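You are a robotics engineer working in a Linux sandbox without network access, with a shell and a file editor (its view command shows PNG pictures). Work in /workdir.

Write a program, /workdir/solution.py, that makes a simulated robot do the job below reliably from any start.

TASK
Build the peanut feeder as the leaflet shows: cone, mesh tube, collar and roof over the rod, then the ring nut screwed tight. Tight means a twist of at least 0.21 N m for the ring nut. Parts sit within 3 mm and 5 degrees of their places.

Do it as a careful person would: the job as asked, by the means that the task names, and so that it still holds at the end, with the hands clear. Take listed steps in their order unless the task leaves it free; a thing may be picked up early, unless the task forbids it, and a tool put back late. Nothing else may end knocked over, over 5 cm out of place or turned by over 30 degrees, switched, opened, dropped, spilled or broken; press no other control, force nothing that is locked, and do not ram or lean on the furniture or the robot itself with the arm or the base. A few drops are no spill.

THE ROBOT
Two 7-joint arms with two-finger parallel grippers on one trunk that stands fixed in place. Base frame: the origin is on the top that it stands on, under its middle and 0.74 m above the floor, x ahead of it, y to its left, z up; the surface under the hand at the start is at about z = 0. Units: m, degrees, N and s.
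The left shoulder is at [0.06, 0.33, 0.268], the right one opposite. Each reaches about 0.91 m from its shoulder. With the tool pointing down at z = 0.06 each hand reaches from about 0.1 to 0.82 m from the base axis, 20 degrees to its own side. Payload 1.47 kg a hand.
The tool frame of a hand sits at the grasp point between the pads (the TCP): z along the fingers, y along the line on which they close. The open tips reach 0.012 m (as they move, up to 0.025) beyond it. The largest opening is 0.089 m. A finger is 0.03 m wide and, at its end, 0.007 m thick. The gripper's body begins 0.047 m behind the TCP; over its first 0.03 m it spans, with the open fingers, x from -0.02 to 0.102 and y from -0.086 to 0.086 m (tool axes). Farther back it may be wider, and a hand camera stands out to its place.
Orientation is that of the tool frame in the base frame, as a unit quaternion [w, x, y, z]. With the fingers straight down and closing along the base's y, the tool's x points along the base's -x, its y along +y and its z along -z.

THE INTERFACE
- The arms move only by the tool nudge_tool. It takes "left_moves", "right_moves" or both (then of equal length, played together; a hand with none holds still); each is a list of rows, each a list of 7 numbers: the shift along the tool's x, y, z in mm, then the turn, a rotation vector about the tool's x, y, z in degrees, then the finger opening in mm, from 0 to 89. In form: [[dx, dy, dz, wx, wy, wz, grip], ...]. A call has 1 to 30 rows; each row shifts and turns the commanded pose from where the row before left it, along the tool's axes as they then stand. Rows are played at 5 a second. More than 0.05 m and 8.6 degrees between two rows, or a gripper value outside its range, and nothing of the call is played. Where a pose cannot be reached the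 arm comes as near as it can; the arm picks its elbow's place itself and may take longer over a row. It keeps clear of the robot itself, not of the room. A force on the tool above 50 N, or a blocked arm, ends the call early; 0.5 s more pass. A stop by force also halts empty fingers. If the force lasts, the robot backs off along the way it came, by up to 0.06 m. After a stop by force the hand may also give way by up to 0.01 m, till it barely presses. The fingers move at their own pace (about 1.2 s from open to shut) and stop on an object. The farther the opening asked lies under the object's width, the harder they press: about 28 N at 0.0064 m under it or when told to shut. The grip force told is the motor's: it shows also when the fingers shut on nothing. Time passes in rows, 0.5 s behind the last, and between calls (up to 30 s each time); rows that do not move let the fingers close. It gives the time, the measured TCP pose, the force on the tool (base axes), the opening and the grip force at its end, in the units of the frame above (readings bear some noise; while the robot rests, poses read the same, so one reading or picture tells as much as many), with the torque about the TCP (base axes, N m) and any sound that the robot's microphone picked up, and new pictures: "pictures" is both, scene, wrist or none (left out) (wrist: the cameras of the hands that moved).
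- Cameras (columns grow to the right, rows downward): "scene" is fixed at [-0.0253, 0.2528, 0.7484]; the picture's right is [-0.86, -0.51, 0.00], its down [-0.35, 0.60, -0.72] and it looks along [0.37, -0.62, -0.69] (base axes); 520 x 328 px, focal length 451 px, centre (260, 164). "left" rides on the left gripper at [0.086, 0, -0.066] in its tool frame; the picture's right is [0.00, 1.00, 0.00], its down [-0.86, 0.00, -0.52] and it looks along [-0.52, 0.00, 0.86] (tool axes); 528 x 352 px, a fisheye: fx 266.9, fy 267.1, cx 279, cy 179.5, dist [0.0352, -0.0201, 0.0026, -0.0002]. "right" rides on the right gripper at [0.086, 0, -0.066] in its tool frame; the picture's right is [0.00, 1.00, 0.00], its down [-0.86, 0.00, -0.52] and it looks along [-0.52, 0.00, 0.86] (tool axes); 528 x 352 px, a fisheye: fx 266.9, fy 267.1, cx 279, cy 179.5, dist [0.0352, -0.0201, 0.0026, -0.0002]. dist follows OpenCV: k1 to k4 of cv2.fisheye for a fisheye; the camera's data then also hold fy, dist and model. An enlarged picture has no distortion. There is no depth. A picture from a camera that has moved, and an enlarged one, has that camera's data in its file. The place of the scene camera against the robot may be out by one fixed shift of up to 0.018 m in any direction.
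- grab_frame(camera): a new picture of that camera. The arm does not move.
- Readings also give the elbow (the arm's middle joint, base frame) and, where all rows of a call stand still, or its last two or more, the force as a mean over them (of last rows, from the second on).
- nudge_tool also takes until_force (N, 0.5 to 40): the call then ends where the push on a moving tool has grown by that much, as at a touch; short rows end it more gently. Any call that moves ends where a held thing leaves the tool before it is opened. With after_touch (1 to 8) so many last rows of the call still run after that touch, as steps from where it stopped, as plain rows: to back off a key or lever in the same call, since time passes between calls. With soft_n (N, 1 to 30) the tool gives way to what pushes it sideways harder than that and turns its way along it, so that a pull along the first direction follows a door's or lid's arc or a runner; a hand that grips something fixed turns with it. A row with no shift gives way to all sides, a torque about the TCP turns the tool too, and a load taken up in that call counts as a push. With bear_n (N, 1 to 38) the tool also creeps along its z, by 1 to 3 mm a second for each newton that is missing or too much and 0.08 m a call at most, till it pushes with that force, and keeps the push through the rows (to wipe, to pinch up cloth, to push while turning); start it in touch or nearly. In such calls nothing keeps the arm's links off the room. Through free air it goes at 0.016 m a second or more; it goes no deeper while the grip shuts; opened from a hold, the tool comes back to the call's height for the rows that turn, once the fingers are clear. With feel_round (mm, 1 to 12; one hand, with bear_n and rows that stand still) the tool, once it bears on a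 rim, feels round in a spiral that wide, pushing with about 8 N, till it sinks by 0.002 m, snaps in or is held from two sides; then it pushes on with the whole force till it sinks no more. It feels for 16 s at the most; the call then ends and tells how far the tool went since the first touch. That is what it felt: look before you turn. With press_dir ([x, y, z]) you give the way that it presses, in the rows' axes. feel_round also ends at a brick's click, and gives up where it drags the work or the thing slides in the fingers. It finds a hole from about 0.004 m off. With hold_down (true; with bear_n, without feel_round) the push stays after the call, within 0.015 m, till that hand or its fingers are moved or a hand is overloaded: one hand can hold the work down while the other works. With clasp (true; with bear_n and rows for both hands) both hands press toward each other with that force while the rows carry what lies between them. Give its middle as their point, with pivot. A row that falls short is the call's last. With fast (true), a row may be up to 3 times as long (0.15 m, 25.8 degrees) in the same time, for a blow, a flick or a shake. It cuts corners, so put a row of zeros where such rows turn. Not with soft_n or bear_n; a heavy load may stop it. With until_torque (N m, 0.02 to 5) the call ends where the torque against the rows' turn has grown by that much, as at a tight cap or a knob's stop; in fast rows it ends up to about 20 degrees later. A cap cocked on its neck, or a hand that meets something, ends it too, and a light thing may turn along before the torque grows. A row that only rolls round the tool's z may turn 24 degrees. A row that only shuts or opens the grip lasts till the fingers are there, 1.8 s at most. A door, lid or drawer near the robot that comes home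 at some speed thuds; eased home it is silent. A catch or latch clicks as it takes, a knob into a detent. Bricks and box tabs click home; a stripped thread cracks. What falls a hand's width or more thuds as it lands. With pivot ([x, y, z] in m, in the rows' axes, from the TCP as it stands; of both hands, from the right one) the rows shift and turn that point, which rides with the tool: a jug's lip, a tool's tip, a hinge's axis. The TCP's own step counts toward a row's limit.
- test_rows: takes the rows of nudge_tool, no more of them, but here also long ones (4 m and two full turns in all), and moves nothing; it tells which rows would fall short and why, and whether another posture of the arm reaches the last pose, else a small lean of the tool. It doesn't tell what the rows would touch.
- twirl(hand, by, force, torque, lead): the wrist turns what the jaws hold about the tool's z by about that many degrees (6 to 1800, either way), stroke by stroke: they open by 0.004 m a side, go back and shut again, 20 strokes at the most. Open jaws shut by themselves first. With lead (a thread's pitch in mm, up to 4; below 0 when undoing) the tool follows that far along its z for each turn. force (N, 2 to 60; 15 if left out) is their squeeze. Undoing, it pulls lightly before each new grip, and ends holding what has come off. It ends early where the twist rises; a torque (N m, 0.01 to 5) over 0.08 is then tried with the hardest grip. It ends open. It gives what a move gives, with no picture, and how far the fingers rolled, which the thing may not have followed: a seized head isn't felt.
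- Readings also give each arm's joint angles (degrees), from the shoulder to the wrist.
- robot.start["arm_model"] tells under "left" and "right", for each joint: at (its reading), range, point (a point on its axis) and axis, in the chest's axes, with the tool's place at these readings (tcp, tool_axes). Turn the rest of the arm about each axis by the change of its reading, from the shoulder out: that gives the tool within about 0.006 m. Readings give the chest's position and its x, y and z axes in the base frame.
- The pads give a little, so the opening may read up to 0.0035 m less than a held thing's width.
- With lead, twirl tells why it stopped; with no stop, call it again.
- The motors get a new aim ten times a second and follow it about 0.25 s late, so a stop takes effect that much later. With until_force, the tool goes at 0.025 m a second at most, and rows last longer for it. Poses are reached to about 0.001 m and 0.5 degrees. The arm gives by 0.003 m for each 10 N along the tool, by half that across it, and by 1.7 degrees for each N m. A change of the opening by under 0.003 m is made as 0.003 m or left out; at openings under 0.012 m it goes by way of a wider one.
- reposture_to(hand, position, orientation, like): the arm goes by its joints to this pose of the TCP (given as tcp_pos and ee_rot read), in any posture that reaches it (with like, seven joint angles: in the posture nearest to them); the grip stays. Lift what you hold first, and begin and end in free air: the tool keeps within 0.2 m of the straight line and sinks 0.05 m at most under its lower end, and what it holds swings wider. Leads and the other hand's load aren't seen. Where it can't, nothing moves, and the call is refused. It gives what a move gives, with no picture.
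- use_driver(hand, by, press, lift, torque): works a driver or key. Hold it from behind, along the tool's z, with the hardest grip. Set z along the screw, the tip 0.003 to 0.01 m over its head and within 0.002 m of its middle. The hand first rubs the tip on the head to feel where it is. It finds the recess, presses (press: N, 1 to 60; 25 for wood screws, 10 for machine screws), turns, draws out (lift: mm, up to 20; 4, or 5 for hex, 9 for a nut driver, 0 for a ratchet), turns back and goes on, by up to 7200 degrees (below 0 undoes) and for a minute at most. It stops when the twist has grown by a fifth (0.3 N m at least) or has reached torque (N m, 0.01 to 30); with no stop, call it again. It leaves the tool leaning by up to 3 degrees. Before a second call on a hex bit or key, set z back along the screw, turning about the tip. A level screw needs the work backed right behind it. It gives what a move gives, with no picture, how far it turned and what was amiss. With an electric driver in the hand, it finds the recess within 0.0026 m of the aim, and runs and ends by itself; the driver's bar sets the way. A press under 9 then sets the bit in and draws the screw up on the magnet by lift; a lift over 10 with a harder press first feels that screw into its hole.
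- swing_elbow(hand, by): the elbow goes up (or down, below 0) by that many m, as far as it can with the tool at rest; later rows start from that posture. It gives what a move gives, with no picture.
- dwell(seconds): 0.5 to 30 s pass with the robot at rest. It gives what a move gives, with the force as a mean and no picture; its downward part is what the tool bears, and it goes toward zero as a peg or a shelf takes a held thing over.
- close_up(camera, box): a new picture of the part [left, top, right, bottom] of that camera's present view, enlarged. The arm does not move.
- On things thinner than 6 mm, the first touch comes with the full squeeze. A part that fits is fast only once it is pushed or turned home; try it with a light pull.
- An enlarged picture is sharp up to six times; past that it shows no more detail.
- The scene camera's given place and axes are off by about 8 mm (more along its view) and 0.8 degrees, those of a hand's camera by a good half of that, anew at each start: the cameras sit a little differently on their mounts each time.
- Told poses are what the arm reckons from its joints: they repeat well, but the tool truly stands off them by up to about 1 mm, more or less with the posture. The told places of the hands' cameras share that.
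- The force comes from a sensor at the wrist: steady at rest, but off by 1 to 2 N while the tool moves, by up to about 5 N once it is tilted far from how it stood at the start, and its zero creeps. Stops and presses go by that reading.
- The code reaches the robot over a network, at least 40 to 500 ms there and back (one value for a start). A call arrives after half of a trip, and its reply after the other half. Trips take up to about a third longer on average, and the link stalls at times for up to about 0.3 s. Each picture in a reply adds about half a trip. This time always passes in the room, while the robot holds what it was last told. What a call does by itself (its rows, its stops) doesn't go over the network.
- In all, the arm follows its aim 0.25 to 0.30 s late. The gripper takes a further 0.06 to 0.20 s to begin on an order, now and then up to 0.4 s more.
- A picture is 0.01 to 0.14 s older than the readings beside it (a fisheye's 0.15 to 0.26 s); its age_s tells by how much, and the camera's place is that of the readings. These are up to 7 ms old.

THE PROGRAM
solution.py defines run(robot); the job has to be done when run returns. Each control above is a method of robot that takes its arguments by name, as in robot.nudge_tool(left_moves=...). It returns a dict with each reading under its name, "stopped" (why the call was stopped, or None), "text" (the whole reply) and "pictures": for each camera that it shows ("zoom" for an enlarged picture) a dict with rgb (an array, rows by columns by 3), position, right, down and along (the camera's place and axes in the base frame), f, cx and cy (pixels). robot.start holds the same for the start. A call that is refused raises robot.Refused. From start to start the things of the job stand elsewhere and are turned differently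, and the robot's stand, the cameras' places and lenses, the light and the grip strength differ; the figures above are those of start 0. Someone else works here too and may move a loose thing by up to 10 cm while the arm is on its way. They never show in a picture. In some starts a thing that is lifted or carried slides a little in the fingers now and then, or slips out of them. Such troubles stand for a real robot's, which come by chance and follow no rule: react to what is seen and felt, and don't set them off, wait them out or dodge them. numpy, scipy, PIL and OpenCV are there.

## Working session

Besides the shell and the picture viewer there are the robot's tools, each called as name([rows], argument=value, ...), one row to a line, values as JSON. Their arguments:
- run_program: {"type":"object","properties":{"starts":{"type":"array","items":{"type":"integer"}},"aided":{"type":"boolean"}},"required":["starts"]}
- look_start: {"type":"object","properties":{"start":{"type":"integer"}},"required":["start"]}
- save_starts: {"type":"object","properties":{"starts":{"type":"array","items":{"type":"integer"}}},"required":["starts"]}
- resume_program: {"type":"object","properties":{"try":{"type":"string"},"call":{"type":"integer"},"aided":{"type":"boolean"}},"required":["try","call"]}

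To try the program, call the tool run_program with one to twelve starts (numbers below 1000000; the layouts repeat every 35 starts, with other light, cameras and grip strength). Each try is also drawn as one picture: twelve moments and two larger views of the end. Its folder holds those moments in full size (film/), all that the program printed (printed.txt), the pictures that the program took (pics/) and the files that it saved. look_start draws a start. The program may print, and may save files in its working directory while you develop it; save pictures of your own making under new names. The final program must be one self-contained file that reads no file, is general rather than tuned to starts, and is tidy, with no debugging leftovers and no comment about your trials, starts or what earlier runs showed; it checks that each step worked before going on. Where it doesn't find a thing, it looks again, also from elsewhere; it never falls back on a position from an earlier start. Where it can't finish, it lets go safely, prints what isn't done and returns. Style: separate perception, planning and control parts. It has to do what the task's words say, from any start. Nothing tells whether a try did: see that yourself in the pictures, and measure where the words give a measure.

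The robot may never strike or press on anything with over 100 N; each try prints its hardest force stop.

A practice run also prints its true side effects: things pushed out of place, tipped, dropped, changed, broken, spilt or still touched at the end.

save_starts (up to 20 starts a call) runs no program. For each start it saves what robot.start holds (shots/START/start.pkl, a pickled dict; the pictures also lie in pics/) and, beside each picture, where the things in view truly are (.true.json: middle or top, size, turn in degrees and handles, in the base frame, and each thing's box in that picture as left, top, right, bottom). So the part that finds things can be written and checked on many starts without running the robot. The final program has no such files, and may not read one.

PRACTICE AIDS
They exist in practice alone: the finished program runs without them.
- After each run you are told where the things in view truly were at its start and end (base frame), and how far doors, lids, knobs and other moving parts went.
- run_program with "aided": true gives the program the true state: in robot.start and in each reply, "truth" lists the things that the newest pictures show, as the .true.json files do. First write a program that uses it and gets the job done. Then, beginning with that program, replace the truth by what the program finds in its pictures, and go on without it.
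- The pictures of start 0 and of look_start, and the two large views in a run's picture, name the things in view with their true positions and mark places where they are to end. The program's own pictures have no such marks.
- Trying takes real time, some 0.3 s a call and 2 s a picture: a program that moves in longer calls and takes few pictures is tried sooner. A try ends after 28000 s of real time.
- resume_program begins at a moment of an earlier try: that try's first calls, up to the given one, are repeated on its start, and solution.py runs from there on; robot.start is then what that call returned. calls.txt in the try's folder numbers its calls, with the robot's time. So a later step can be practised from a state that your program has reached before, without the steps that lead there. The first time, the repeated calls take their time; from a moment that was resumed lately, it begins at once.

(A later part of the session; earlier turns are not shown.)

```bash
cd /workdir && ls && ls src dev && wc -l src/* && cat src/00_head.py src/10_shapes.py src/15_parts.py
```

```text
dev
pics
runs
shots
solution.py
src
start0
dev:
a.png
b.png
base.py
build.sh
caps.py
carve.py
dbg.py
dimfit.py
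dims0.py
dims1.py
dims2.py
dims3.py
e1.py
e10.py
e11.py
e12.py
e13.py
e2.py
e3.py
e4.py
e5.py
e6.py
e7.py
e8.py
e9.py
fake.py
kin.py
lay.py
lib.py
log.py
m0.png
m12.png
m24.png
mk.sh
mont.py
rect.py
sv.py
t1.py
t2.py
t3.py
t4.py
t_arm.py
t_lay.py
t_left.py
t_map.py
t_plan.py
t_show.py
t_spot.py
t_wall.py
tab.py
x.py
z10.py

src:
00_head.py
10_shapes.py
15_parts.py
17_gripper.py
20_camera.py
30_fit.py
35_table.py
40_search.py
50_arm.py
55_room.py
60_grips.py
70_hand.py
75_eyes.py
77_scout.py
80_moves.py
90_job.py
  105 src/00_head.py
  102 src/10_shapes.py
   28 src/15_parts.py
   38 src/17_gripper.py
   97 src/20_camera.py
  142 src/30_fit.py
   78 src/35_table.py
   45 src/40_search.py
  145 src/50_arm.py
  232 src/55_room.py
  137 src/60_grips.py
   98 src/70_hand.py
   41 src/75_eyes.py
   95 src/77_scout.py
  208 src/80_moves.py
  138 src/90_job.py
 1729 total
"""Build the peanut feeder: cone, mesh tube, collar and roof over the rod, then the ring nut.

The right arm does the work and sees with its own camera; the left arm is parked.
Lengths are in metres and angles in degrees unless a name says otherwise.
"""
import itertools
from dataclasses import dataclass, field

import cv2
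import numpy as np
from scipy.spatial.transform import Rotation

UP = np.array([0.0, 0.0, 1.0])
FISHEYE_FIELD = 1.05


class Trouble(Exception):
    """A step did not work; its caller may look again and retry."""


class NoWay(Trouble):
    """The arm has no safe way to any of the poses asked."""


class Lost(Trouble):
    """A thing is not at the place where it was taken to be."""
    complaint = "is not where it was"

    def __init__(self, shape, place):
        super().__init__(f"the {shape.name} {self.complaint}")
        self.shape, self.place = shape, place


class Slipped(Lost):
    complaint = "slipped out of the fingers"


class GiveUp(Exception):
    """The job cannot be finished."""


# ----------------------------------------------------------------------------------------------
# Geometry
# ----------------------------------------------------------------------------------------------

def unit(v):
    return v / (np.linalg.norm(v, axis=-1, keepdims=True) + 1e-12)


def wrap(angle, half=180.0):
    return (angle + half) % (2 * half) - half


def heading(angle):
    return np.array([np.cos(np.radians(angle)), np.sin(np.radians(angle)), 0.0])


def bearing(v):
    return np.degrees(np.arctan2(v[..., 1], v[..., 0]))


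def turn(vector):
    """Rotation matrix of a rotation vector in degrees."""
    return Rotation.from_rotvec(vector, degrees=True).as_matrix()


def angle_between(a, b):
    return np.degrees(np.arctan2(np.linalg.norm(np.cross(a, b)), np.dot(a, b)))


def ramp(x, low, high):
    """0 at `low`, 1 at `high`, linear between."""
    return np.clip((x - low) / (high - low), 0.0, 1.0)


def circle(radius, axis, count):
    """Points round the origin, about an axis that is square to x."""
    a = np.linspace(0, 2 * np.pi, count, endpoint=False)
    return radius * (np.outer(np.cos(a), [1, 0, 0]) + np.outer(np.sin(a), np.cross(axis, [1, 0, 0])))


@dataclass
class Frame:
    """A rigid placement: origin and axes."""
    p: np.ndarray
    R: np.ndarray = field(default_factory=lambda: np.eye(3))

    def __matmul__(self, other):
        return Frame(self.outer(other.p), self.R @ other.R)

    def inverse(self):
        return Frame(-self.p @ self.R, self.R.T)

    def outer(self, points):
        return np.asarray(points) @ self.R.T + self.p

    def inner(self, points):
        return (np.asarray(points) - self.p) @ self.R

    def shifted(self, shift):
        return Frame(self.p + shift, self.R)

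    @property
    def tilt(self):
        return angle_between(self.R[:, 2], UP)


# ----------------------------------------------------------------------------------------------
# The parts' shapes
# ----------------------------------------------------------------------------------------------

class Shape:
    """A body of revolution about z with its foot at z = 0, plus rings of round wire.

    `profile` lists (radius, height) from the foot up; a ring is (middle, axis, radius, wire radius).
    `mesh` is the width of the holes in an open wall. All these are given in millimetres.
    `rests` lists the tilts at which the body can lie on a table, the usual one first.
    """

    def __init__(self, name, material, profile, rings=(), mesh=0, rests=(0,)):
        self.name, self.material, self.mesh, self.rests = name, material, mesh / 1000, rests
        self.profile = np.array(profile, float) / 1000
        self.rings = [(np.array(c) / 1000, np.array(a, float), r / 1000, w / 1000) for c, a, r, w in rings]
        self.radius = max([self.profile[:, 0].max()] + [r + w for _, _, r, w in self.rings])
        self.height = max([self.profile[-1, 1]]
                          + [c[2] + w + r * (1 - a[2]) for c, a, r, w in self.rings])
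        self.middle = self.height / 2 * UP
        self.reach = np.hypot(self.radius, self.height / 2)

    def skin(self, margin=0.0, count=24):
        """Points on the body's rims and wires, moved outward by `margin`."""
        points = [circle(r + margin, UP, count) + (z + margin * (2 * z / self.height - 1)) * UP for r, z in self.profile]
        for middle, axis, radius, wire in self.rings:
            thick = max(wire + margin, 0)
            points += [circle(radius + thick * out, axis, count) + middle + thick * along * axis
                       for out, along in ((1, 0), (0, 1), (0, -1))]
        return np.vstack(points)

    def lying(self, tilt, yaw):
        """The body's place when it rests on the table with its middle above the origin."""
        R = turn(yaw * UP) @ turn([tilt, 0, 0])
        return Frame(-(R @ self.middle) * [1, 1, 0] - (self.skin() @ R[2]).min() * UP, R)

    def distance(self, points):
        """Distance of points from the body, 0 inside."""
        rz = np.stack([np.hypot(points[..., 0], points[..., 1]), points[..., 2]], axis=-1)
        r, z = self.profile.T
        corners = np.vstack([[0, z[0]], self.profile, [0, z[-1]]])
        d = np.full(points.shape[:-1], np.inf)
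        for a, b in zip(corners, corners[1:]):
            t = np.clip((rz - a) @ (b - a) / ((b - a) @ (b - a)), 0, 1)
            d = np.minimum(d, np.linalg.norm(rz - a - t[..., None] * (b - a), axis=-1))
        d[rz[..., 0] < np.interp(rz[..., 1], z, r, left=0, right=0)] = 0
        for middle, axis, radius, wire in self.rings:
            along = (points - middle) @ axis
            across = np.linalg.norm(points - middle - along[..., None] * axis, axis=-1)
            d = np.minimum(d, np.maximum(np.hypot(across - radius, along) - wire, 0))
        return d

    def hides(self, eye, points, beyond=-0.002):
        """Whether the lines of sight from `eye` to `points`, made longer by `beyond`, meet the body."""
        rays = unit(points - eye)
        t = rays @ (self.middle - eye) - self.reach
        end = np.minimum(t + 2 * self.reach, np.linalg.norm(points - eye, axis=-1) + beyond)
        met = np.zeros(len(points), bool)
        going = (np.linalg.norm(np.cross(rays, self.middle - eye), axis=-1) < self.reach) & (t < end)
        for _ in range(80):
            i = np.flatnonzero(going)
            if not len(i):
                break
            d = self.distance(eye + rays[i] * t[i, None])
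            met[i] = d < 5e-5
            t[i] += np.maximum(d, 2e-4)
            going[i] = ~met[i] & (t[i] < end[i])
        return met

    def outline(self, eye):
        """Points of the silhouette seen from `eye`, and the outward direction at each."""
        spacing = self.radius / 14
        points, tangents = [], []
        for r, z in self.profile:
            rim = circle(r, UP, int(2 * np.pi * r / spacing))
            points.append(rim + z * UP)
            tangents.append(np.cross(UP, rim))
        for (r0, z0), (r1, z1) in zip(self.profile, self.profile[1:]):
            cosine = (r0 + (r1 - r0) / (z1 - z0 + 1e-9) * (eye[2] - z0)) / (np.hypot(*eye[:2]) + 1e-9)
            if z1 > z0 and abs(cosine) < 1:
                for side in (-1, 1):
                    spoke = heading(bearing(eye) + side * np.degrees(np.arccos(cosine)))
                    a, b = r0 * spoke + z0 * UP, r1 * spoke + z1 * UP
                    line = np.linspace(a, b, int(np.linalg.norm(b - a) / spacing) + 3)[1:-1]
                    points.append(line)
                    tangents.append(np.tile(b - a, (len(line), 1)))
        for middle, axis, radius, wire in self.rings:
            core = circle(radius, axis, int(2 * np.pi * radius / spacing))
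            tangent = np.cross(axis, core)
            across = unit(np.cross(tangent, core + middle - eye))
            points += [core + middle + wire * across, core + middle - wire * across]
            tangents += [tangent, tangent]
        points = np.vstack(points)
        across = unit(np.cross(np.vstack(tangents), points - eye))
        ahead = self.hides(eye, points + 2e-4 * across, beyond=1.0)
        behind = self.hides(eye, points - 2e-4 * across, beyond=1.0)
        edge = ahead != behind
        return points[edge], np.where(ahead[:, None], -across, across)[edge]


class Part(Shape):
    """A shape that goes over the rod.

    Its foot ends at the height `seat`. The fingers take it `hold` above its foot, where it is
    `width` wide, best with the hand leaning by `lean`.
    """

    def __init__(self, *shape, seat, hold, width, lean, **more):
        super().__init__(*shape, **more)
        self.seat, self.hold, self.width, self.lean = seat / 1000, hold / 1000, width / 1000, lean


DISH = Shape("dish", "green", [(46, 0), (54, 14.7)], [((0, 0, 12), (0, 0, 1), 70, 2)])
ROD = Shape("rod", "steel", [(3, 0), (3, 157), (2, 158)])
CONE = Part("cone", "yellow", [(23, 0), (23, 2), (9, 18), (9, 33)],
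            seat=4, hold=21.5, width=18, lean=35)
TUBE = Part("mesh tube", "steel", [(28, 0), (28, 110)], mesh=5,
            seat=4, hold=90, width=56, lean=20)
COLLAR = Part("collar", "black", [(24.7, 0), (24.7, 8), (29, 8), (29, 11), (9, 11), (9, 24)],
              seat=106, hold=14.5, width=18, lean=10)
ROOF = Part("roof", "green", [(56, 0), (56, 1.8), (12, 20), (12, 36)],
            seat=114, hold=23, width=24, lean=5)
NUT = Part("ring nut", "brass", [(9, 0), (9, 12)], [((0, 0, 23.5), (0, 1, 0), 12.25, 2.75)], rests=(104,),
           seat=154, hold=23.5, width=30, lean=15)
PARTS = (CONE, TUBE, COLLAR, ROOF, NUT)

THREAD_PITCH = 0.001
THREAD_LENGTH = 0.004
```

```bash
cd /workdir && cat src/17_gripper.py src/20_camera.py src/30_fit.py
```

```text
# ----------------------------------------------------------------------------------------------
# The gripper's shape, in tool axes
# ----------------------------------------------------------------------------------------------

def finger_reach(opening):
    """How far the fingertips stand beyond the grasp point; the fingers swing on an arc."""
    return np.interp(opening, [0.0, 0.018, 0.032, 0.042, 0.056, 0.075, 0.089],
                     [0.0245, 0.025, 0.0246, 0.0237, 0.0214, 0.0168, 0.012])


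def hand_spheres(opening):
    """Spheres (x, y, z, radius) in tool axes that cover the hand; the pads come first."""
    half, tip = opening / 2, finger_reach(opening)
    pads = [(x, side * (half + 0.004), tip - back, 0.004)
            for side in (-1, 1) for x in (-0.011, 0.0, 0.011) for back in (0.004, 0.02, 0.036)]
    links = [(0, side * (half + out), z, r) for side in (-1, 1)
             for out, z, r in ((0.014, tip - 0.042, 0.014), (0.028, -0.05, 0.018))]
    body = [(0, y, -0.068, 0.022) for y in (-0.032, 0, 0.032)]
    body += [(0, -0.018, -0.095, 0.036), (0, 0.018, -0.095, 0.036), (0, 0, -0.13, 0.042),
             (-0.044, 0, -0.095, 0.02), (-0.044, 0, -0.115, 0.02),
             (0.092, 0, -0.087, 0.022), (0.068, 0, -0.112, 0.02)]
    return np.array(pads + links + body)


PAD_SPHERES = 18


def finger_boxes(opening, margin):
    """Point clouds of the boxes that cover the fingers."""
    half, tip = opening / 2, finger_reach(opening)
    for side, (wide, thick, back, front) in itertools.product(
            (-1, 1), ((0.015, 0.0075, -0.045, 0.0), (0.015, 0.014, -0.06, -0.015), (0.019, 0.04, -0.075, -0.036))):
        yield np.array(list(itertools.product(
            np.linspace(-wide - margin, wide + margin, 3),
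            side * np.linspace(half - margin, half + thick + margin, 3),
            np.linspace(tip + back, tip + front + margin, 4))))


# ----------------------------------------------------------------------------------------------
# Perception: pictures and colours
# ----------------------------------------------------------------------------------------------

class Lens:
    """Pinhole or fisheye projection between camera axes and pixels."""

    def __init__(self, data):
        self.f = np.array([data["f"], data.get("fy", data["f"])])
        self.c = np.array([data["cx"], data["cy"]])
        self.k = np.array(data["dist"]) if data.get("model") == "fisheye" else None
        self.size = np.array(data["rgb"].shape[1::-1])

    def project(self, q):
        if self.k is None:
            return q[..., :2] / np.maximum(q[..., 2:], 1e-4) * self.f + self.c
        r = np.hypot(q[..., 0], q[..., 1]) + 1e-12
        t = np.arctan2(r, q[..., 2])
        d = t * np.polyval([*self.k[::-1], 1.0], np.minimum(t, 1.5) ** 2)
        return q[..., :2] * (d / r)[..., None] * self.f + self.c

    def shows(self, uv, border=2):
        inside = np.all((uv > border) & (uv < self.size - 1 - border), axis=-1)
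        if self.k is None:
            return inside
        return inside & (np.linalg.norm((uv - self.c) / self.f, axis=-1) < FISHEYE_FIELD)


def log_colours(rgb, blur):
    """Per pixel: red against green, blue against yellow, and brightness, all as logarithms."""
    r, g, b = cv2.split(np.log(cv2.GaussianBlur(rgb.astype(np.float32), (0, 0), blur) + 6))
    return np.dstack([r - g, b - (r + g) / 2, (r + g + b) / 3])


def wood_colour(rgb):
    """The table's colour in a picture that shows a good deal of it."""
    c = log_colours(rgb, 1.0)
    return np.median(c[(c[..., 0] > 0.05) & (c[..., 1] < -0.25) & (c[..., 2] > 3.6)], axis=0)


def likeness(c, material):
    """How much (0 to 1) log colours, taken relative to the table's, look like a material."""
    red, blue, bright = c[..., 0], c[..., 1], c[..., 2]
    if material == "wood":
        return ramp(np.hypot(1.4 * red, blue), 0.2, 0.1) * ramp(bright, -2.0, -1.6)
    if material == "green":
        return ramp(red + 0.3 * blue, -0.1, -0.22) * ramp(blue, 0.1, 0.25)
    if material == "yellow":
        return ramp(blue, -0.3, -0.8)
    if material == "brass":
        return ramp(blue, -0.1, -0.3) * ramp(red, -0.2, -0.1)
    grey = ramp(blue, 0.05, 0.2) * ramp(red + 0.3 * blue, -0.2, -0.12)
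    if material == "steel":
        return grey * ramp(bright, -1.2, -0.8)
    if material == "paper":
        return grey * ramp(bright, -0.9, -0.5)
    return np.maximum(grey * ramp(bright, 0.0, -0.4), ramp(bright, -1.4, -1.9) * ramp(red, -0.45, -0.3))


class Picture:
    """A picture with the camera's told place and the corrected one."""

    def __init__(self, data, mount, wood):
        self.lens = Lens(data)
        axes = np.array([data["right"], data["down"], data["along"]], float).T
        self.told = Frame(np.array(data["position"], float), Rotation.from_matrix(axes).as_matrix())
        self.camera = self.told @ mount
        self.rgb = data["rgb"]
        self.smooth = cv2.GaussianBlur(self.rgb.astype(np.float32), (0, 0), 0.8)
        self.colours = log_colours(self.rgb, 0.8) - wood.astype(np.float32)
        self.free = self.lens.shows(np.moveaxis(np.indices(self.lens.size), 0, -1)).T.astype(np.float32, order="C")
        self.materials = {}

    def project(self, points):
        return self.lens.project(self.camera.inner(points))

    def pixel_size(self, point):
        return max(np.linalg.norm(self.camera.inner(point)), 0.03) / self.lens.f[0]

    def cover(self, points):
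        """Leave out the pixels behind the hull of these points."""
        uv = np.clip(self.project(points), -1e4, 1e4)
        cv2.fillConvexPoly(self.free, cv2.convexHull(np.round(uv).astype(np.int32)), 0.0)

    def material(self, name):
        if name not in self.materials:
            self.materials[name] = likeness(self.colours, name).astype(np.float32)
        return self.materials[name]

    @staticmethod
    def sample(image, uv):
        count = uv.size // 2
        block = np.resize(np.clip(uv, -1e4, 1e4).astype(np.float32), (count // 256 + 1, 256, 2))
        values = cv2.remap(image, block, None, cv2.INTER_LINEAR)
        return values.reshape(-1, *image.shape[2:])[:count].reshape(uv.shape[:-1] + image.shape[2:])


# ----------------------------------------------------------------------------------------------
# Perception: fitting outlines to pictures
# ----------------------------------------------------------------------------------------------

@dataclass
class Thing:
    """Shapes, each at a height above a common place, whose place a fit may change.

    `doubt` says by how much: three shifts and three turns, about the axes `axes`.
    """
    layers: list
    place: Frame
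    doubt: tuple
    axes: np.ndarray = field(default_factory=lambda: np.eye(3))
    measured: tuple = None
    match: float = 0.0
    in_view: float = 0.0

    def bodies(self):
        return [(shape, self.place @ Frame(height * UP)) for shape, height in self.layers]


def visible_outline(picture, shape, place, others):
    """The outline's unhidden points and their outward directions, and their share of the whole."""
    points, outward = shape.outline(place.inner(picture.camera.p))
    points, outward = place.outer(points), outward @ place.R.T
    seen = picture.sample(picture.free, picture.project(points)) > 0.99
    for other, frame in others:
        seen &= ~other.hides(frame.inner(picture.camera.p), frame.inner(points))
    return points[seen], outward[seen], seen.mean()


def find_edges(picture, material, uv, normals, reach, gap):
    """How many pixels along each normal the material ends, and how clearly (0 to 1).

    It has not ended where it comes again within `gap` pixels.
    """
    offsets = np.arange(-reach - 3, reach + 3.01, 0.5)
    line = uv[:, None] + offsets[:, None] * normals[:, None]
    like, rgb = picture.sample(picture.material(material), line), picture.sample(picture.smooth, line)
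    beyond = np.max([picture.sample(picture.material(material), line[:, 12:] + k * normals[:, None])
                     for k in range(int(gap) + 1)], axis=0)
    step = np.linalg.norm(rgb[:, 8:-4] - rgb[:, 4:-8], axis=-1)
    step /= np.linalg.norm(rgb, axis=-1).mean(axis=1, keepdims=True) + 30
    inside = np.maximum(like[:, :-12], like[:, 3:-9])
    ends = np.clip(inside - 0.8 * beyond, 0, 1) * picture.sample(picture.free, line[:, 12:])
    peak = (step[:, 1:-1] >= step[:, :-2]) & (step[:, 1:-1] > step[:, 2:])
    score = peak * np.sqrt(step[:, 1:-1]) * ends[:, 1:-1]
    best = np.argmax(score * (1 - 0.4 * np.abs(offsets[7:-7]) / reach), axis=1)
    row = np.arange(len(uv))
    a, b, c = (step[row, best + k] for k in range(3))
    offset = offsets[best + 7] + 0.5 * np.clip(0.5 * (a - c) / np.minimum(a - 2 * b + c, -1e-9), -1, 1)
    return offset, ramp(score[row, best], 0.03, 0.15)


class Fit:
    """Moves things and the camera's mount till their outlines lie on the pictures' edges.

    Unknowns: the mount (6); for each picture the arm's error (3) and a bias of its edges (1);
    for each thing its place (6). Turns are in radians here.
    """

    def __init__(self, things, pictures, mount, certainty, obstacles=()):
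        self.things, self.pictures, self.mount, self.obstacles = things, pictures, mount, list(obstacles)
        self.first_places = [thing.place for thing in things]
        doubts = np.concatenate([np.ones(6)] + [[4e-4] * 3 + [0.25]] * len(pictures)
                                + [np.array(thing.doubt) * np.repeat([1, np.pi / 180], 3) + 1e-6 for thing in things])
        self.prior = np.diag(doubts ** -2.0)
        self.prior[:6, :6] = certainty
        self.x = np.zeros(len(doubts))
        self.information = self.prior

    def picture_columns(self, k):
        return slice(6 + 4 * k, 10 + 4 * k)

    def thing_columns(self, k):
        first = 6 + 4 * len(self.pictures) + 6 * k
        return slice(first, first + 6)

    @property
    def new_mount(self):
        return self.mount @ Frame(self.x[:3], turn(np.degrees(self.x[3:6])))

    @property
    def new_certainty(self):
        return np.linalg.inv(np.linalg.inv(self.information)[:6, :6])

    def apply(self):
        for k, picture in enumerate(self.pictures):
            picture.camera = (picture.told @ self.new_mount).shifted(self.x[self.picture_columns(k)][:3])
        for k, (thing, first) in enumerate(zip(self.things, self.first_places)):
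            shift, spin = self.x[self.thing_columns(k)].reshape(2, 3) @ thing.axes.T
            thing.place = Frame(first.p + shift, turn(np.degrees(spin)) @ first.R)

    def sightings(self, reach):
        """For each outline in each picture: the thing, its share in view, and linear equations."""
        bodies = [(k, shape, frame) for k, thing in enumerate(self.things) for shape, frame in thing.bodies()]
        for (j, picture), (k, shape, frame) in itertools.product(enumerate(self.pictures), bodies):
            thing, camera = self.things[k], picture.camera
            if thing.measured and shape not in thing.measured:
                continue
            others = [(s, f) for _, s, f in bodies if f is not frame] + self.obstacles
            points, outward, share = visible_outline(picture, shape, frame, others)
            if len(points) < 10:
                continue
            uv = picture.project(points)
            normals = unit(picture.project(points + 1e-4 * outward) - uv)
            pixel = picture.pixel_size(frame.p)
            offsets, weights = find_edges(picture, shape.material, uv, normals,
                                          max(np.ceil(reach / pixel), 2), shape.mesh / pixel)
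            slope = np.stack([np.sum((picture.project(points + 1e-5 * e) - uv) * normals, axis=1) / 1e-5
                              for e in np.eye(3)], axis=1)
            A = np.zeros((len(points), len(self.x)))
            A[:, :6] = -np.hstack([slope @ camera.R, np.cross(points - camera.p, slope) @ camera.R])
            A[:, self.picture_columns(j)] = np.column_stack([-slope, np.ones(len(points))])
            A[:, self.thing_columns(k)] = np.hstack([slope @ thing.axes, np.cross(points - thing.place.p, slope) @ thing.axes])
            offsets = offsets + A @ self.x - self.x[self.picture_columns(j)][3]
            yield k, share, A, offsets, weights, np.full(len(points), pixel)

    def run(self, reaches):
        for thing in self.things:
            thing.match = thing.in_view = 0.0
        for reach in reaches:
            self.apply()
            found = list(self.sightings(reach))
            if not found:
                return self
            owners = np.concatenate([np.full(len(f[3]), f[0]) for f in found])
            A, offsets, weights, pixels = (np.concatenate([f[i] for f in found]) for i in range(2, 6))
            fine = np.maximum(2e-4 / pixels, 0.5)
            for tolerance in np.geomspace(np.maximum(0.7 * reach / pixels, fine), np.maximum(0.12 * reach / pixels, fine), 8):
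                w = 0.3 * weights / (1 + ((A @ self.x - offsets) / tolerance) ** 2) ** 2 / tolerance ** 2
                self.information = self.prior + (A.T * w) @ A
                self.x = np.linalg.solve(self.information, (A.T * w) @ offsets)
            close = np.abs(A @ self.x - offsets) < np.maximum(6e-4 / pixels, 0.9)
            for k, thing in enumerate(self.things):
                thing.match = np.sum((weights * close)[owners == k]) / max(np.sum(owners == k), 1)
                thing.in_view = max([f[1] for f in found if f[0] == k], default=0.0)
        self.apply()
        return self
```

```bash
cd /workdir && cat src/35_table.py src/40_search.py src/50_arm.py
```

```text
# ----------------------------------------------------------------------------------------------
# Perception: the table and what stands round it
# ----------------------------------------------------------------------------------------------

CELL = 0.005
GRID_X, GRID_Y = np.arange(-0.1, 0.9, CELL), np.arange(-1.1, 0.5, CELL)
GRID = np.stack(np.broadcast_arrays(GRID_X[:, None], GRID_Y[None], 0.0), axis=-1)


def from_above(pictures, material):
    """Per picture, maps of the table's plane: where it shows the material, and where it shows at all."""
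    uvs = [picture.project(GRID) for picture in pictures]
    seen = np.array([picture.sample(picture.free, uv) for picture, uv in zip(pictures, uvs)])
    return seen * np.array([p.sample(p.material(material), uv) for p, uv in zip(pictures, uvs)]), seen


def table_edge(wood, seen, positions, plausible):
    """Where the wood begins along the maps' second axis, or None."""
    amount, share = wood.sum(axis=0) * CELL, wood.sum(axis=0) / (seen.sum(axis=0) + 0.2)
    before = np.repeat([1 / 6, 0], 6)
    rise = np.correlate(amount, before[::-1] - before, "same") * (1 - np.correlate(share, before, "same")) ** 2
    best = np.argmax(rise * plausible)
    return positions[best - 1:best + 1].mean() if rise[best] > 0.04 else None


def right_edge(pictures):
    wood, seen = (m.max(axis=0)[(GRID_X > 0) & (GRID_X < 0.55)] for m in from_above(pictures, "wood"))
    return table_edge(wood, seen, GRID_Y, (GRID_Y < -0.4) & (GRID_Y > -1.05))


def bare_table(pictures):
    """The map of the largest patch of wood."""
    wood = (from_above(pictures, "wood")[0].max(axis=0) > 0.6).astype(np.uint8)
    _, patches, sizes, _ = cv2.connectedComponentsWithStats(cv2.morphologyEx(wood, cv2.MORPH_OPEN, np.ones((3, 3))))
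    return patches == 1 + np.argmax(sizes[1:, cv2.CC_STAT_AREA])


def front_edge(bare):
    return GRID_X[np.flatnonzero(bare.sum(axis=1) * CELL > 0.04)[-1]]


@dataclass
class Leaflet:
    """A standing leaflet: `foot` is the middle of its lower edge, with x pointing into it."""
    foot: Frame
    half_width: float = 0.215
    HEIGHT, SLOPE = 0.27, np.radians(25)

    def distance(self, points):
        x, y, z = np.moveaxis(self.foot.inner(points), -1, 0)
        gaps = np.stack([z * np.sin(self.SLOPE) - x * np.cos(self.SLOPE), np.abs(y) - self.half_width, z - self.HEIGHT])
        return np.linalg.norm(np.maximum(gaps, 0), axis=0) + np.minimum(gaps.max(axis=0), 0)


def find_leaflets(pictures, front):
    """Leaflets show as a straight edge with wood before it and paper behind it."""
    wood = from_above(pictures, "wood")[0].max(axis=0)
    paper = from_above(pictures, "paper")[0].max(axis=0) * (1 - wood)
    edge = np.roll(wood, 2, axis=0) * np.roll(cv2.dilate(paper, np.ones((3, 1))), -2, axis=0)
    edge *= ramp(np.roll(cv2.blur(wood, (1, 16)), -9, axis=0), 0.5, 0.2)
    edge *= ((GRID_X > 0.3) & (GRID_X < front - 0.04))[:, None]
    turns, reach = np.arange(-16, 17), int(Leaflet.half_width / CELL)
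    line = np.zeros((2 * reach + 1, 2 * reach + 1), np.float32)
    line[reach] = 1 / len(line)
    scores, leaflets = [], []
    for angle in turns:
        turned = cv2.warpAffine(line, cv2.getRotationMatrix2D((reach, reach), float(angle), 1), line.shape)
        shown, crossed = (cv2.filter2D(m, -1, turned, borderType=cv2.BORDER_CONSTANT)
                          for m in (edge, np.roll(wood, -4, axis=0)))
        scores.append((shown > 0.2) * (shown - crossed))
    scores = np.array(scores)
    while scores.max() > 0.15:
        k, i, j = np.unravel_index(scores.argmax(), scores.shape)
        leaflets.append(Leaflet(Frame(GRID[i, j] - [CELL, 0, 0], turn(turns[k] * UP))))
        scores[:, :, np.abs(GRID_Y - GRID_Y[j]) < 1.8 * Leaflet.half_width] = 0
    return leaflets


# ----------------------------------------------------------------------------------------------
# Perception: spotting parts on the table
# ----------------------------------------------------------------------------------------------

def shares(picture, points, materials):
    """For each row of points: the share that is in view, and the shares of those that show each material."""
    uv = picture.project(points)
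    seen = picture.sample(picture.free, uv)
    return [seen.mean(axis=1)] + [(seen * picture.sample(picture.material(name), uv)).sum(axis=1) / (seen.sum(axis=1) + 1e-6)
                                  for name in materials]


def spot(picture, layers, spots, tilts):
    """Scored places for a thing above the `spots`, best first: it has its colour, and wood round it."""
    shape = layers[0][0]
    inside = np.vstack([layer.skin(-0.003, 12) + height * UP for layer, height in layers if layer is not ROD])
    directions = circle(1.0, UP, 24) + np.resize([0.02, -0.02], 24)[:, None] * UP
    found = []
    for tilt in tilts:
        core = shape.lying(tilt, 0).outer(inside)
        skin = shape.lying(tilt, 0).outer(shape.skin())
        halo = skin[np.argmax(directions @ skin.T, axis=1)] + 0.007 * directions
        likely = spots[shares(picture, spots[:, None] + core[::5], [shape.material])[1] > 0.1]
        for yaw in range(0, 360, 15) if tilt % 180 or shape is NUT else [0]:
            R = turn(yaw * UP)
            seen, wood, own = shares(picture, likely[:, None] + core @ R.T, ["wood", shape.material])
            seen_round, wood_round = shares(picture, likely[:, None] + halo @ R.T, ["wood"])
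            score = (1 - wood) * ramp(own, 0.05, 0.25 if shape is DISH else 0.7) * wood_round
            score *= ramp(np.minimum(seen, seen_round), 0.2, 0.75)
            found.append(np.column_stack([score, likely, np.tile([tilt, yaw], (len(likely), 1))]))
    found = np.vstack(found)
    while len(found):
        score, *middle, tilt, yaw = found[np.argmax(found[:, 0])]
        yield score, shape.lying(tilt, yaw).shifted(middle)
        found = found[np.linalg.norm(found[:, 1:4] - middle, axis=1) > shape.reach]


def best_turned(picture, shape, place):
    """The place turned about its axis, and shifted a little, so that the shape covers most of its colour."""
    places = [place @ Frame(np.array([x, y, 0]), turn(yaw * UP))
              for yaw in range(0, 180, 10) for x, y in itertools.product((-0.002, 0, 0.002), repeat=2)]
    points = np.array([p.outer(shape.skin(-0.0015)) for p in places])
    return places[np.argmax(shares(picture, points, [shape.material])[1])]


# ----------------------------------------------------------------------------------------------
# Planning: the arm
#
# A pose is [x, y, z, yaw, lean]: the grasp point, the side on which the camera stands, and how
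# far the hand leans over to that side. The fingers always close along a level line.
# ----------------------------------------------------------------------------------------------

def tool_axes(yaw, lean):
    yaw, lean = np.broadcast_arrays(np.radians(yaw), np.radians(lean))
    side = np.stack([np.cos(yaw), np.sin(yaw), 0 * yaw], axis=-1)
    c, s = np.cos(lean)[..., None], np.sin(lean)[..., None]
    return np.stack([c * side - s * UP, np.cross(side, UP), -s * side - c * UP], axis=-1)


def tool_frame(pose):
    return Frame(np.array(pose[:3]), tool_axes(pose[3], pose[4]))


def pose_with(tool_point, at, yaw, lean):
    """The pose(s) in which a point given in tool axes lies at `at`."""
    p = at - (tool_axes(yaw, lean) @ np.asarray(tool_point)[..., None])[..., 0]
    return np.concatenate([p, np.stack(np.broadcast_arrays(yaw, lean, p[..., 0])[:2], axis=-1)], axis=-1)


def raised(pose, by):
    return pose + np.multiply.outer(by, [0, 0, 1, 0, 0])


def drawn_back(pose, by):
    """The pose(s) moved back along the fingers."""
    back = np.array(pose, float)
    back[..., :3] -= np.asarray(by)[..., None] * tool_axes(back[..., 3], back[..., 4])[..., 2]
    return back


# Each link as a chain of points with a radius: the right arm with all joints at zero, from its foot.
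LINKS = [
    (1, 0.050, [(0, 0, 0.268), (0, 0.08, 0.268)]),
    (2, 0.045, [(0, 0.08, 0.3), (0, 0.08, 0.37), (0, 0, 0.39), (0, 0, 0.47)]),
    (3, 0.048, [(0, 0, 0.47), (0.0525, 0, 0.561)]),
    (4, 0.045, [(0.0525, 0, 0.561), (0.0525, -0.085, 0.561), (-0.025, -0.085, 0.65), (-0.025, 0, 0.66),
                (-0.025, 0, 0.74)]),
    (5, 0.034, [(-0.025, 0, 0.74), (-0.025, -0.075, 0.82), (-0.025, -0.075, 0.9035)]),
    (6, 0.044, [(-0.025, -0.06, 0.9035), (-0.025, 0, 0.9035), (-0.101, 0, 0.88), (-0.101, 0, 0.98)]),
]


class ArmModel:
    """Kinematics of one arm, for many postures at once (joint angles in radians)."""

    def __init__(self, start, side):
        model, chest = start["arm_model"][side], np.array(start["chest position"])
        self.limits = np.radians(model["range"])
        self.points, self.axes = model["point"] + chest, unit(np.array(model["axis"], float))
        self.tool = Frame(model["tcp"] + chest, Rotation.from_matrix(np.transpose(model["tool_axes"])).as_matrix())
        R, t = (a[0] for a in self.links(-np.radians([model["at"]])))
        self.points = np.einsum("jab,jb->ja", R[:7], self.points) + t[:7]
        self.axes = np.einsum("jab,jb->ja", R[:7], self.axes)
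        self.tool = Frame(t[7], R[7]) @ self.tool
        self.foot = self.points[0] * [1, 1, 0]
        self.shoulder_height = self.points[1, 2]
        spheres = [(link, radius, *p) for link, radius, chain in LINKS for a, b in zip(chain, chain[1:])
                   for p in np.linspace(a, b, int(np.linalg.norm(np.subtract(a, b)) / 0.04) + 2)]
        spheres = np.unique(np.round(spheres, 4), axis=0)
        self.sphere_links, self.sphere_radii = spheres[:, 0].astype(int), spheres[:, 1]
        self.sphere_middles = spheres[:, 2:] + self.foot

    def links(self, q):
        """Rotation and shift of each link from where it is with all joints at zero."""
        R, t = [np.tile(np.eye(3), (len(q), 1, 1))], [np.zeros((len(q), 3))]
        for point, axis, angle in zip(self.points, self.axes, q.T):
            K = np.cross(np.eye(3), axis)
            joint = np.eye(3) + np.multiply.outer(np.sin(angle), K) + np.multiply.outer(1 - np.cos(angle), K @ K)
            t.append(t[-1] + (R[-1] @ (point - joint @ point)[..., None])[..., 0])
            R.append(R[-1] @ joint)
        return np.stack(R, axis=1), np.stack(t, axis=1)

    def follow(self, q, poses, rounds=3, elbow=None):
        """The least joint motion that takes the tool to the poses, and by how much it falls short.

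        With `elbow`, the elbow is also put that far to the left of the plane of shoulder and wrist.
        """
        wanted = tool_axes(poses[:, 3], poses[:, 4])
        for _ in range(rounds):
            R, t = self.links(q)
            p = R[:, 7] @ self.tool.p + t[:, 7]
            twist = 0.5 * np.cross(R[:, 7] @ self.tool.R, wanted, axis=1).sum(axis=2)
            error = np.hstack([poses[:, :3] - p, twist])
            short = np.linalg.norm(error * [1, 1, 1, 0.2, 0.2, 0.2], axis=1)
            axes = np.einsum("njab,jb->nja", R[:, :7], self.axes)
            joints = np.einsum("njab,jb->nja", R[:, :7], self.points) + t[:, :7]
            Jt = np.concatenate([np.cross(axes, p[:, None] - joints), axes], axis=2)
            if elbow is not None:
                left = unit(np.cross(UP, joints[:, 5] - self.foot))
                slope = np.einsum("nja,na->nj", np.cross(axes, joints[:, 3:4] - joints), left) * (np.arange(7) < 3)
                Jt = np.concatenate([Jt, slope[..., None]], axis=2)
                error = np.column_stack([error, elbow - self.elbow_offset(q)])
            step = Jt @ np.linalg.solve(Jt.transpose(0, 2, 1) @ Jt + 2e-5 * np.eye(error.shape[1]), error[..., None])
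            q = q + np.clip(step[..., 0], -0.4, 0.4)
        return q, short

    def elbow_offset(self, q):
        R, t = self.links(q)
        elbow, wrist = (R[:, j] @ self.points[j] + t[:, j] - self.foot for j in (3, 5))
        return np.sum(elbow * unit(np.cross(UP, wrist)), axis=1)

    def swivels(self, q, poses, elbow):
        """Postures on the way from `q` to those with the same poses and the elbow at another offset."""
        for offset in np.linspace(self.elbow_offset(q), elbow, 9)[1:]:
            q = self.follow(q, poses, elbow=offset)[0]
            yield q

    def at_rest(self, azimuth):
        """Postures with the elbow up and the hand pointing down, and their poses."""
        q = np.tile(np.radians([0, -10, 0, 120, 0, 70, 0]), (len(azimuth), 1))
        q[:, 0] = np.radians(azimuth)
        R, t = self.links(q)
        return q, np.column_stack([R[:, 7] @ self.tool.p + t[:, 7], azimuth, 0 * azimuth])

    def joint_room(self, q):
        """Degrees left to the nearest joint limit."""
        return np.degrees(np.minimum(q - self.limits[:, 0], self.limits[:, 1] - q).min(axis=1))

    def spheres(self, q):
        R, t = self.links(q)
        return np.einsum("nsab,sb->nsa", R[:, self.sphere_links], self.sphere_middles) + t[:, self.sphere_links]

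    def polar(self, poses):
        out = np.array(poses, float)
        offset = out[..., :3] - self.foot
        out[..., 0], out[..., 1] = np.hypot(offset[..., 0], offset[..., 1]), bearing(offset)
        return out

    def cartesian(self, polar):
        out = np.array(polar, float)
        angle = np.radians(polar[..., 1])
        out[..., 0] = self.foot[0] + polar[..., 0] * np.cos(angle)
        out[..., 1] = self.foot[1] + polar[..., 0] * np.sin(angle)
        return out

    def between(self, a, b, share):
        """Poses on the way from `a` to `b` that swings round the arm's foot."""
        return self.cartesian((1 - share) * self.polar(a) + share * self.polar(b))
```

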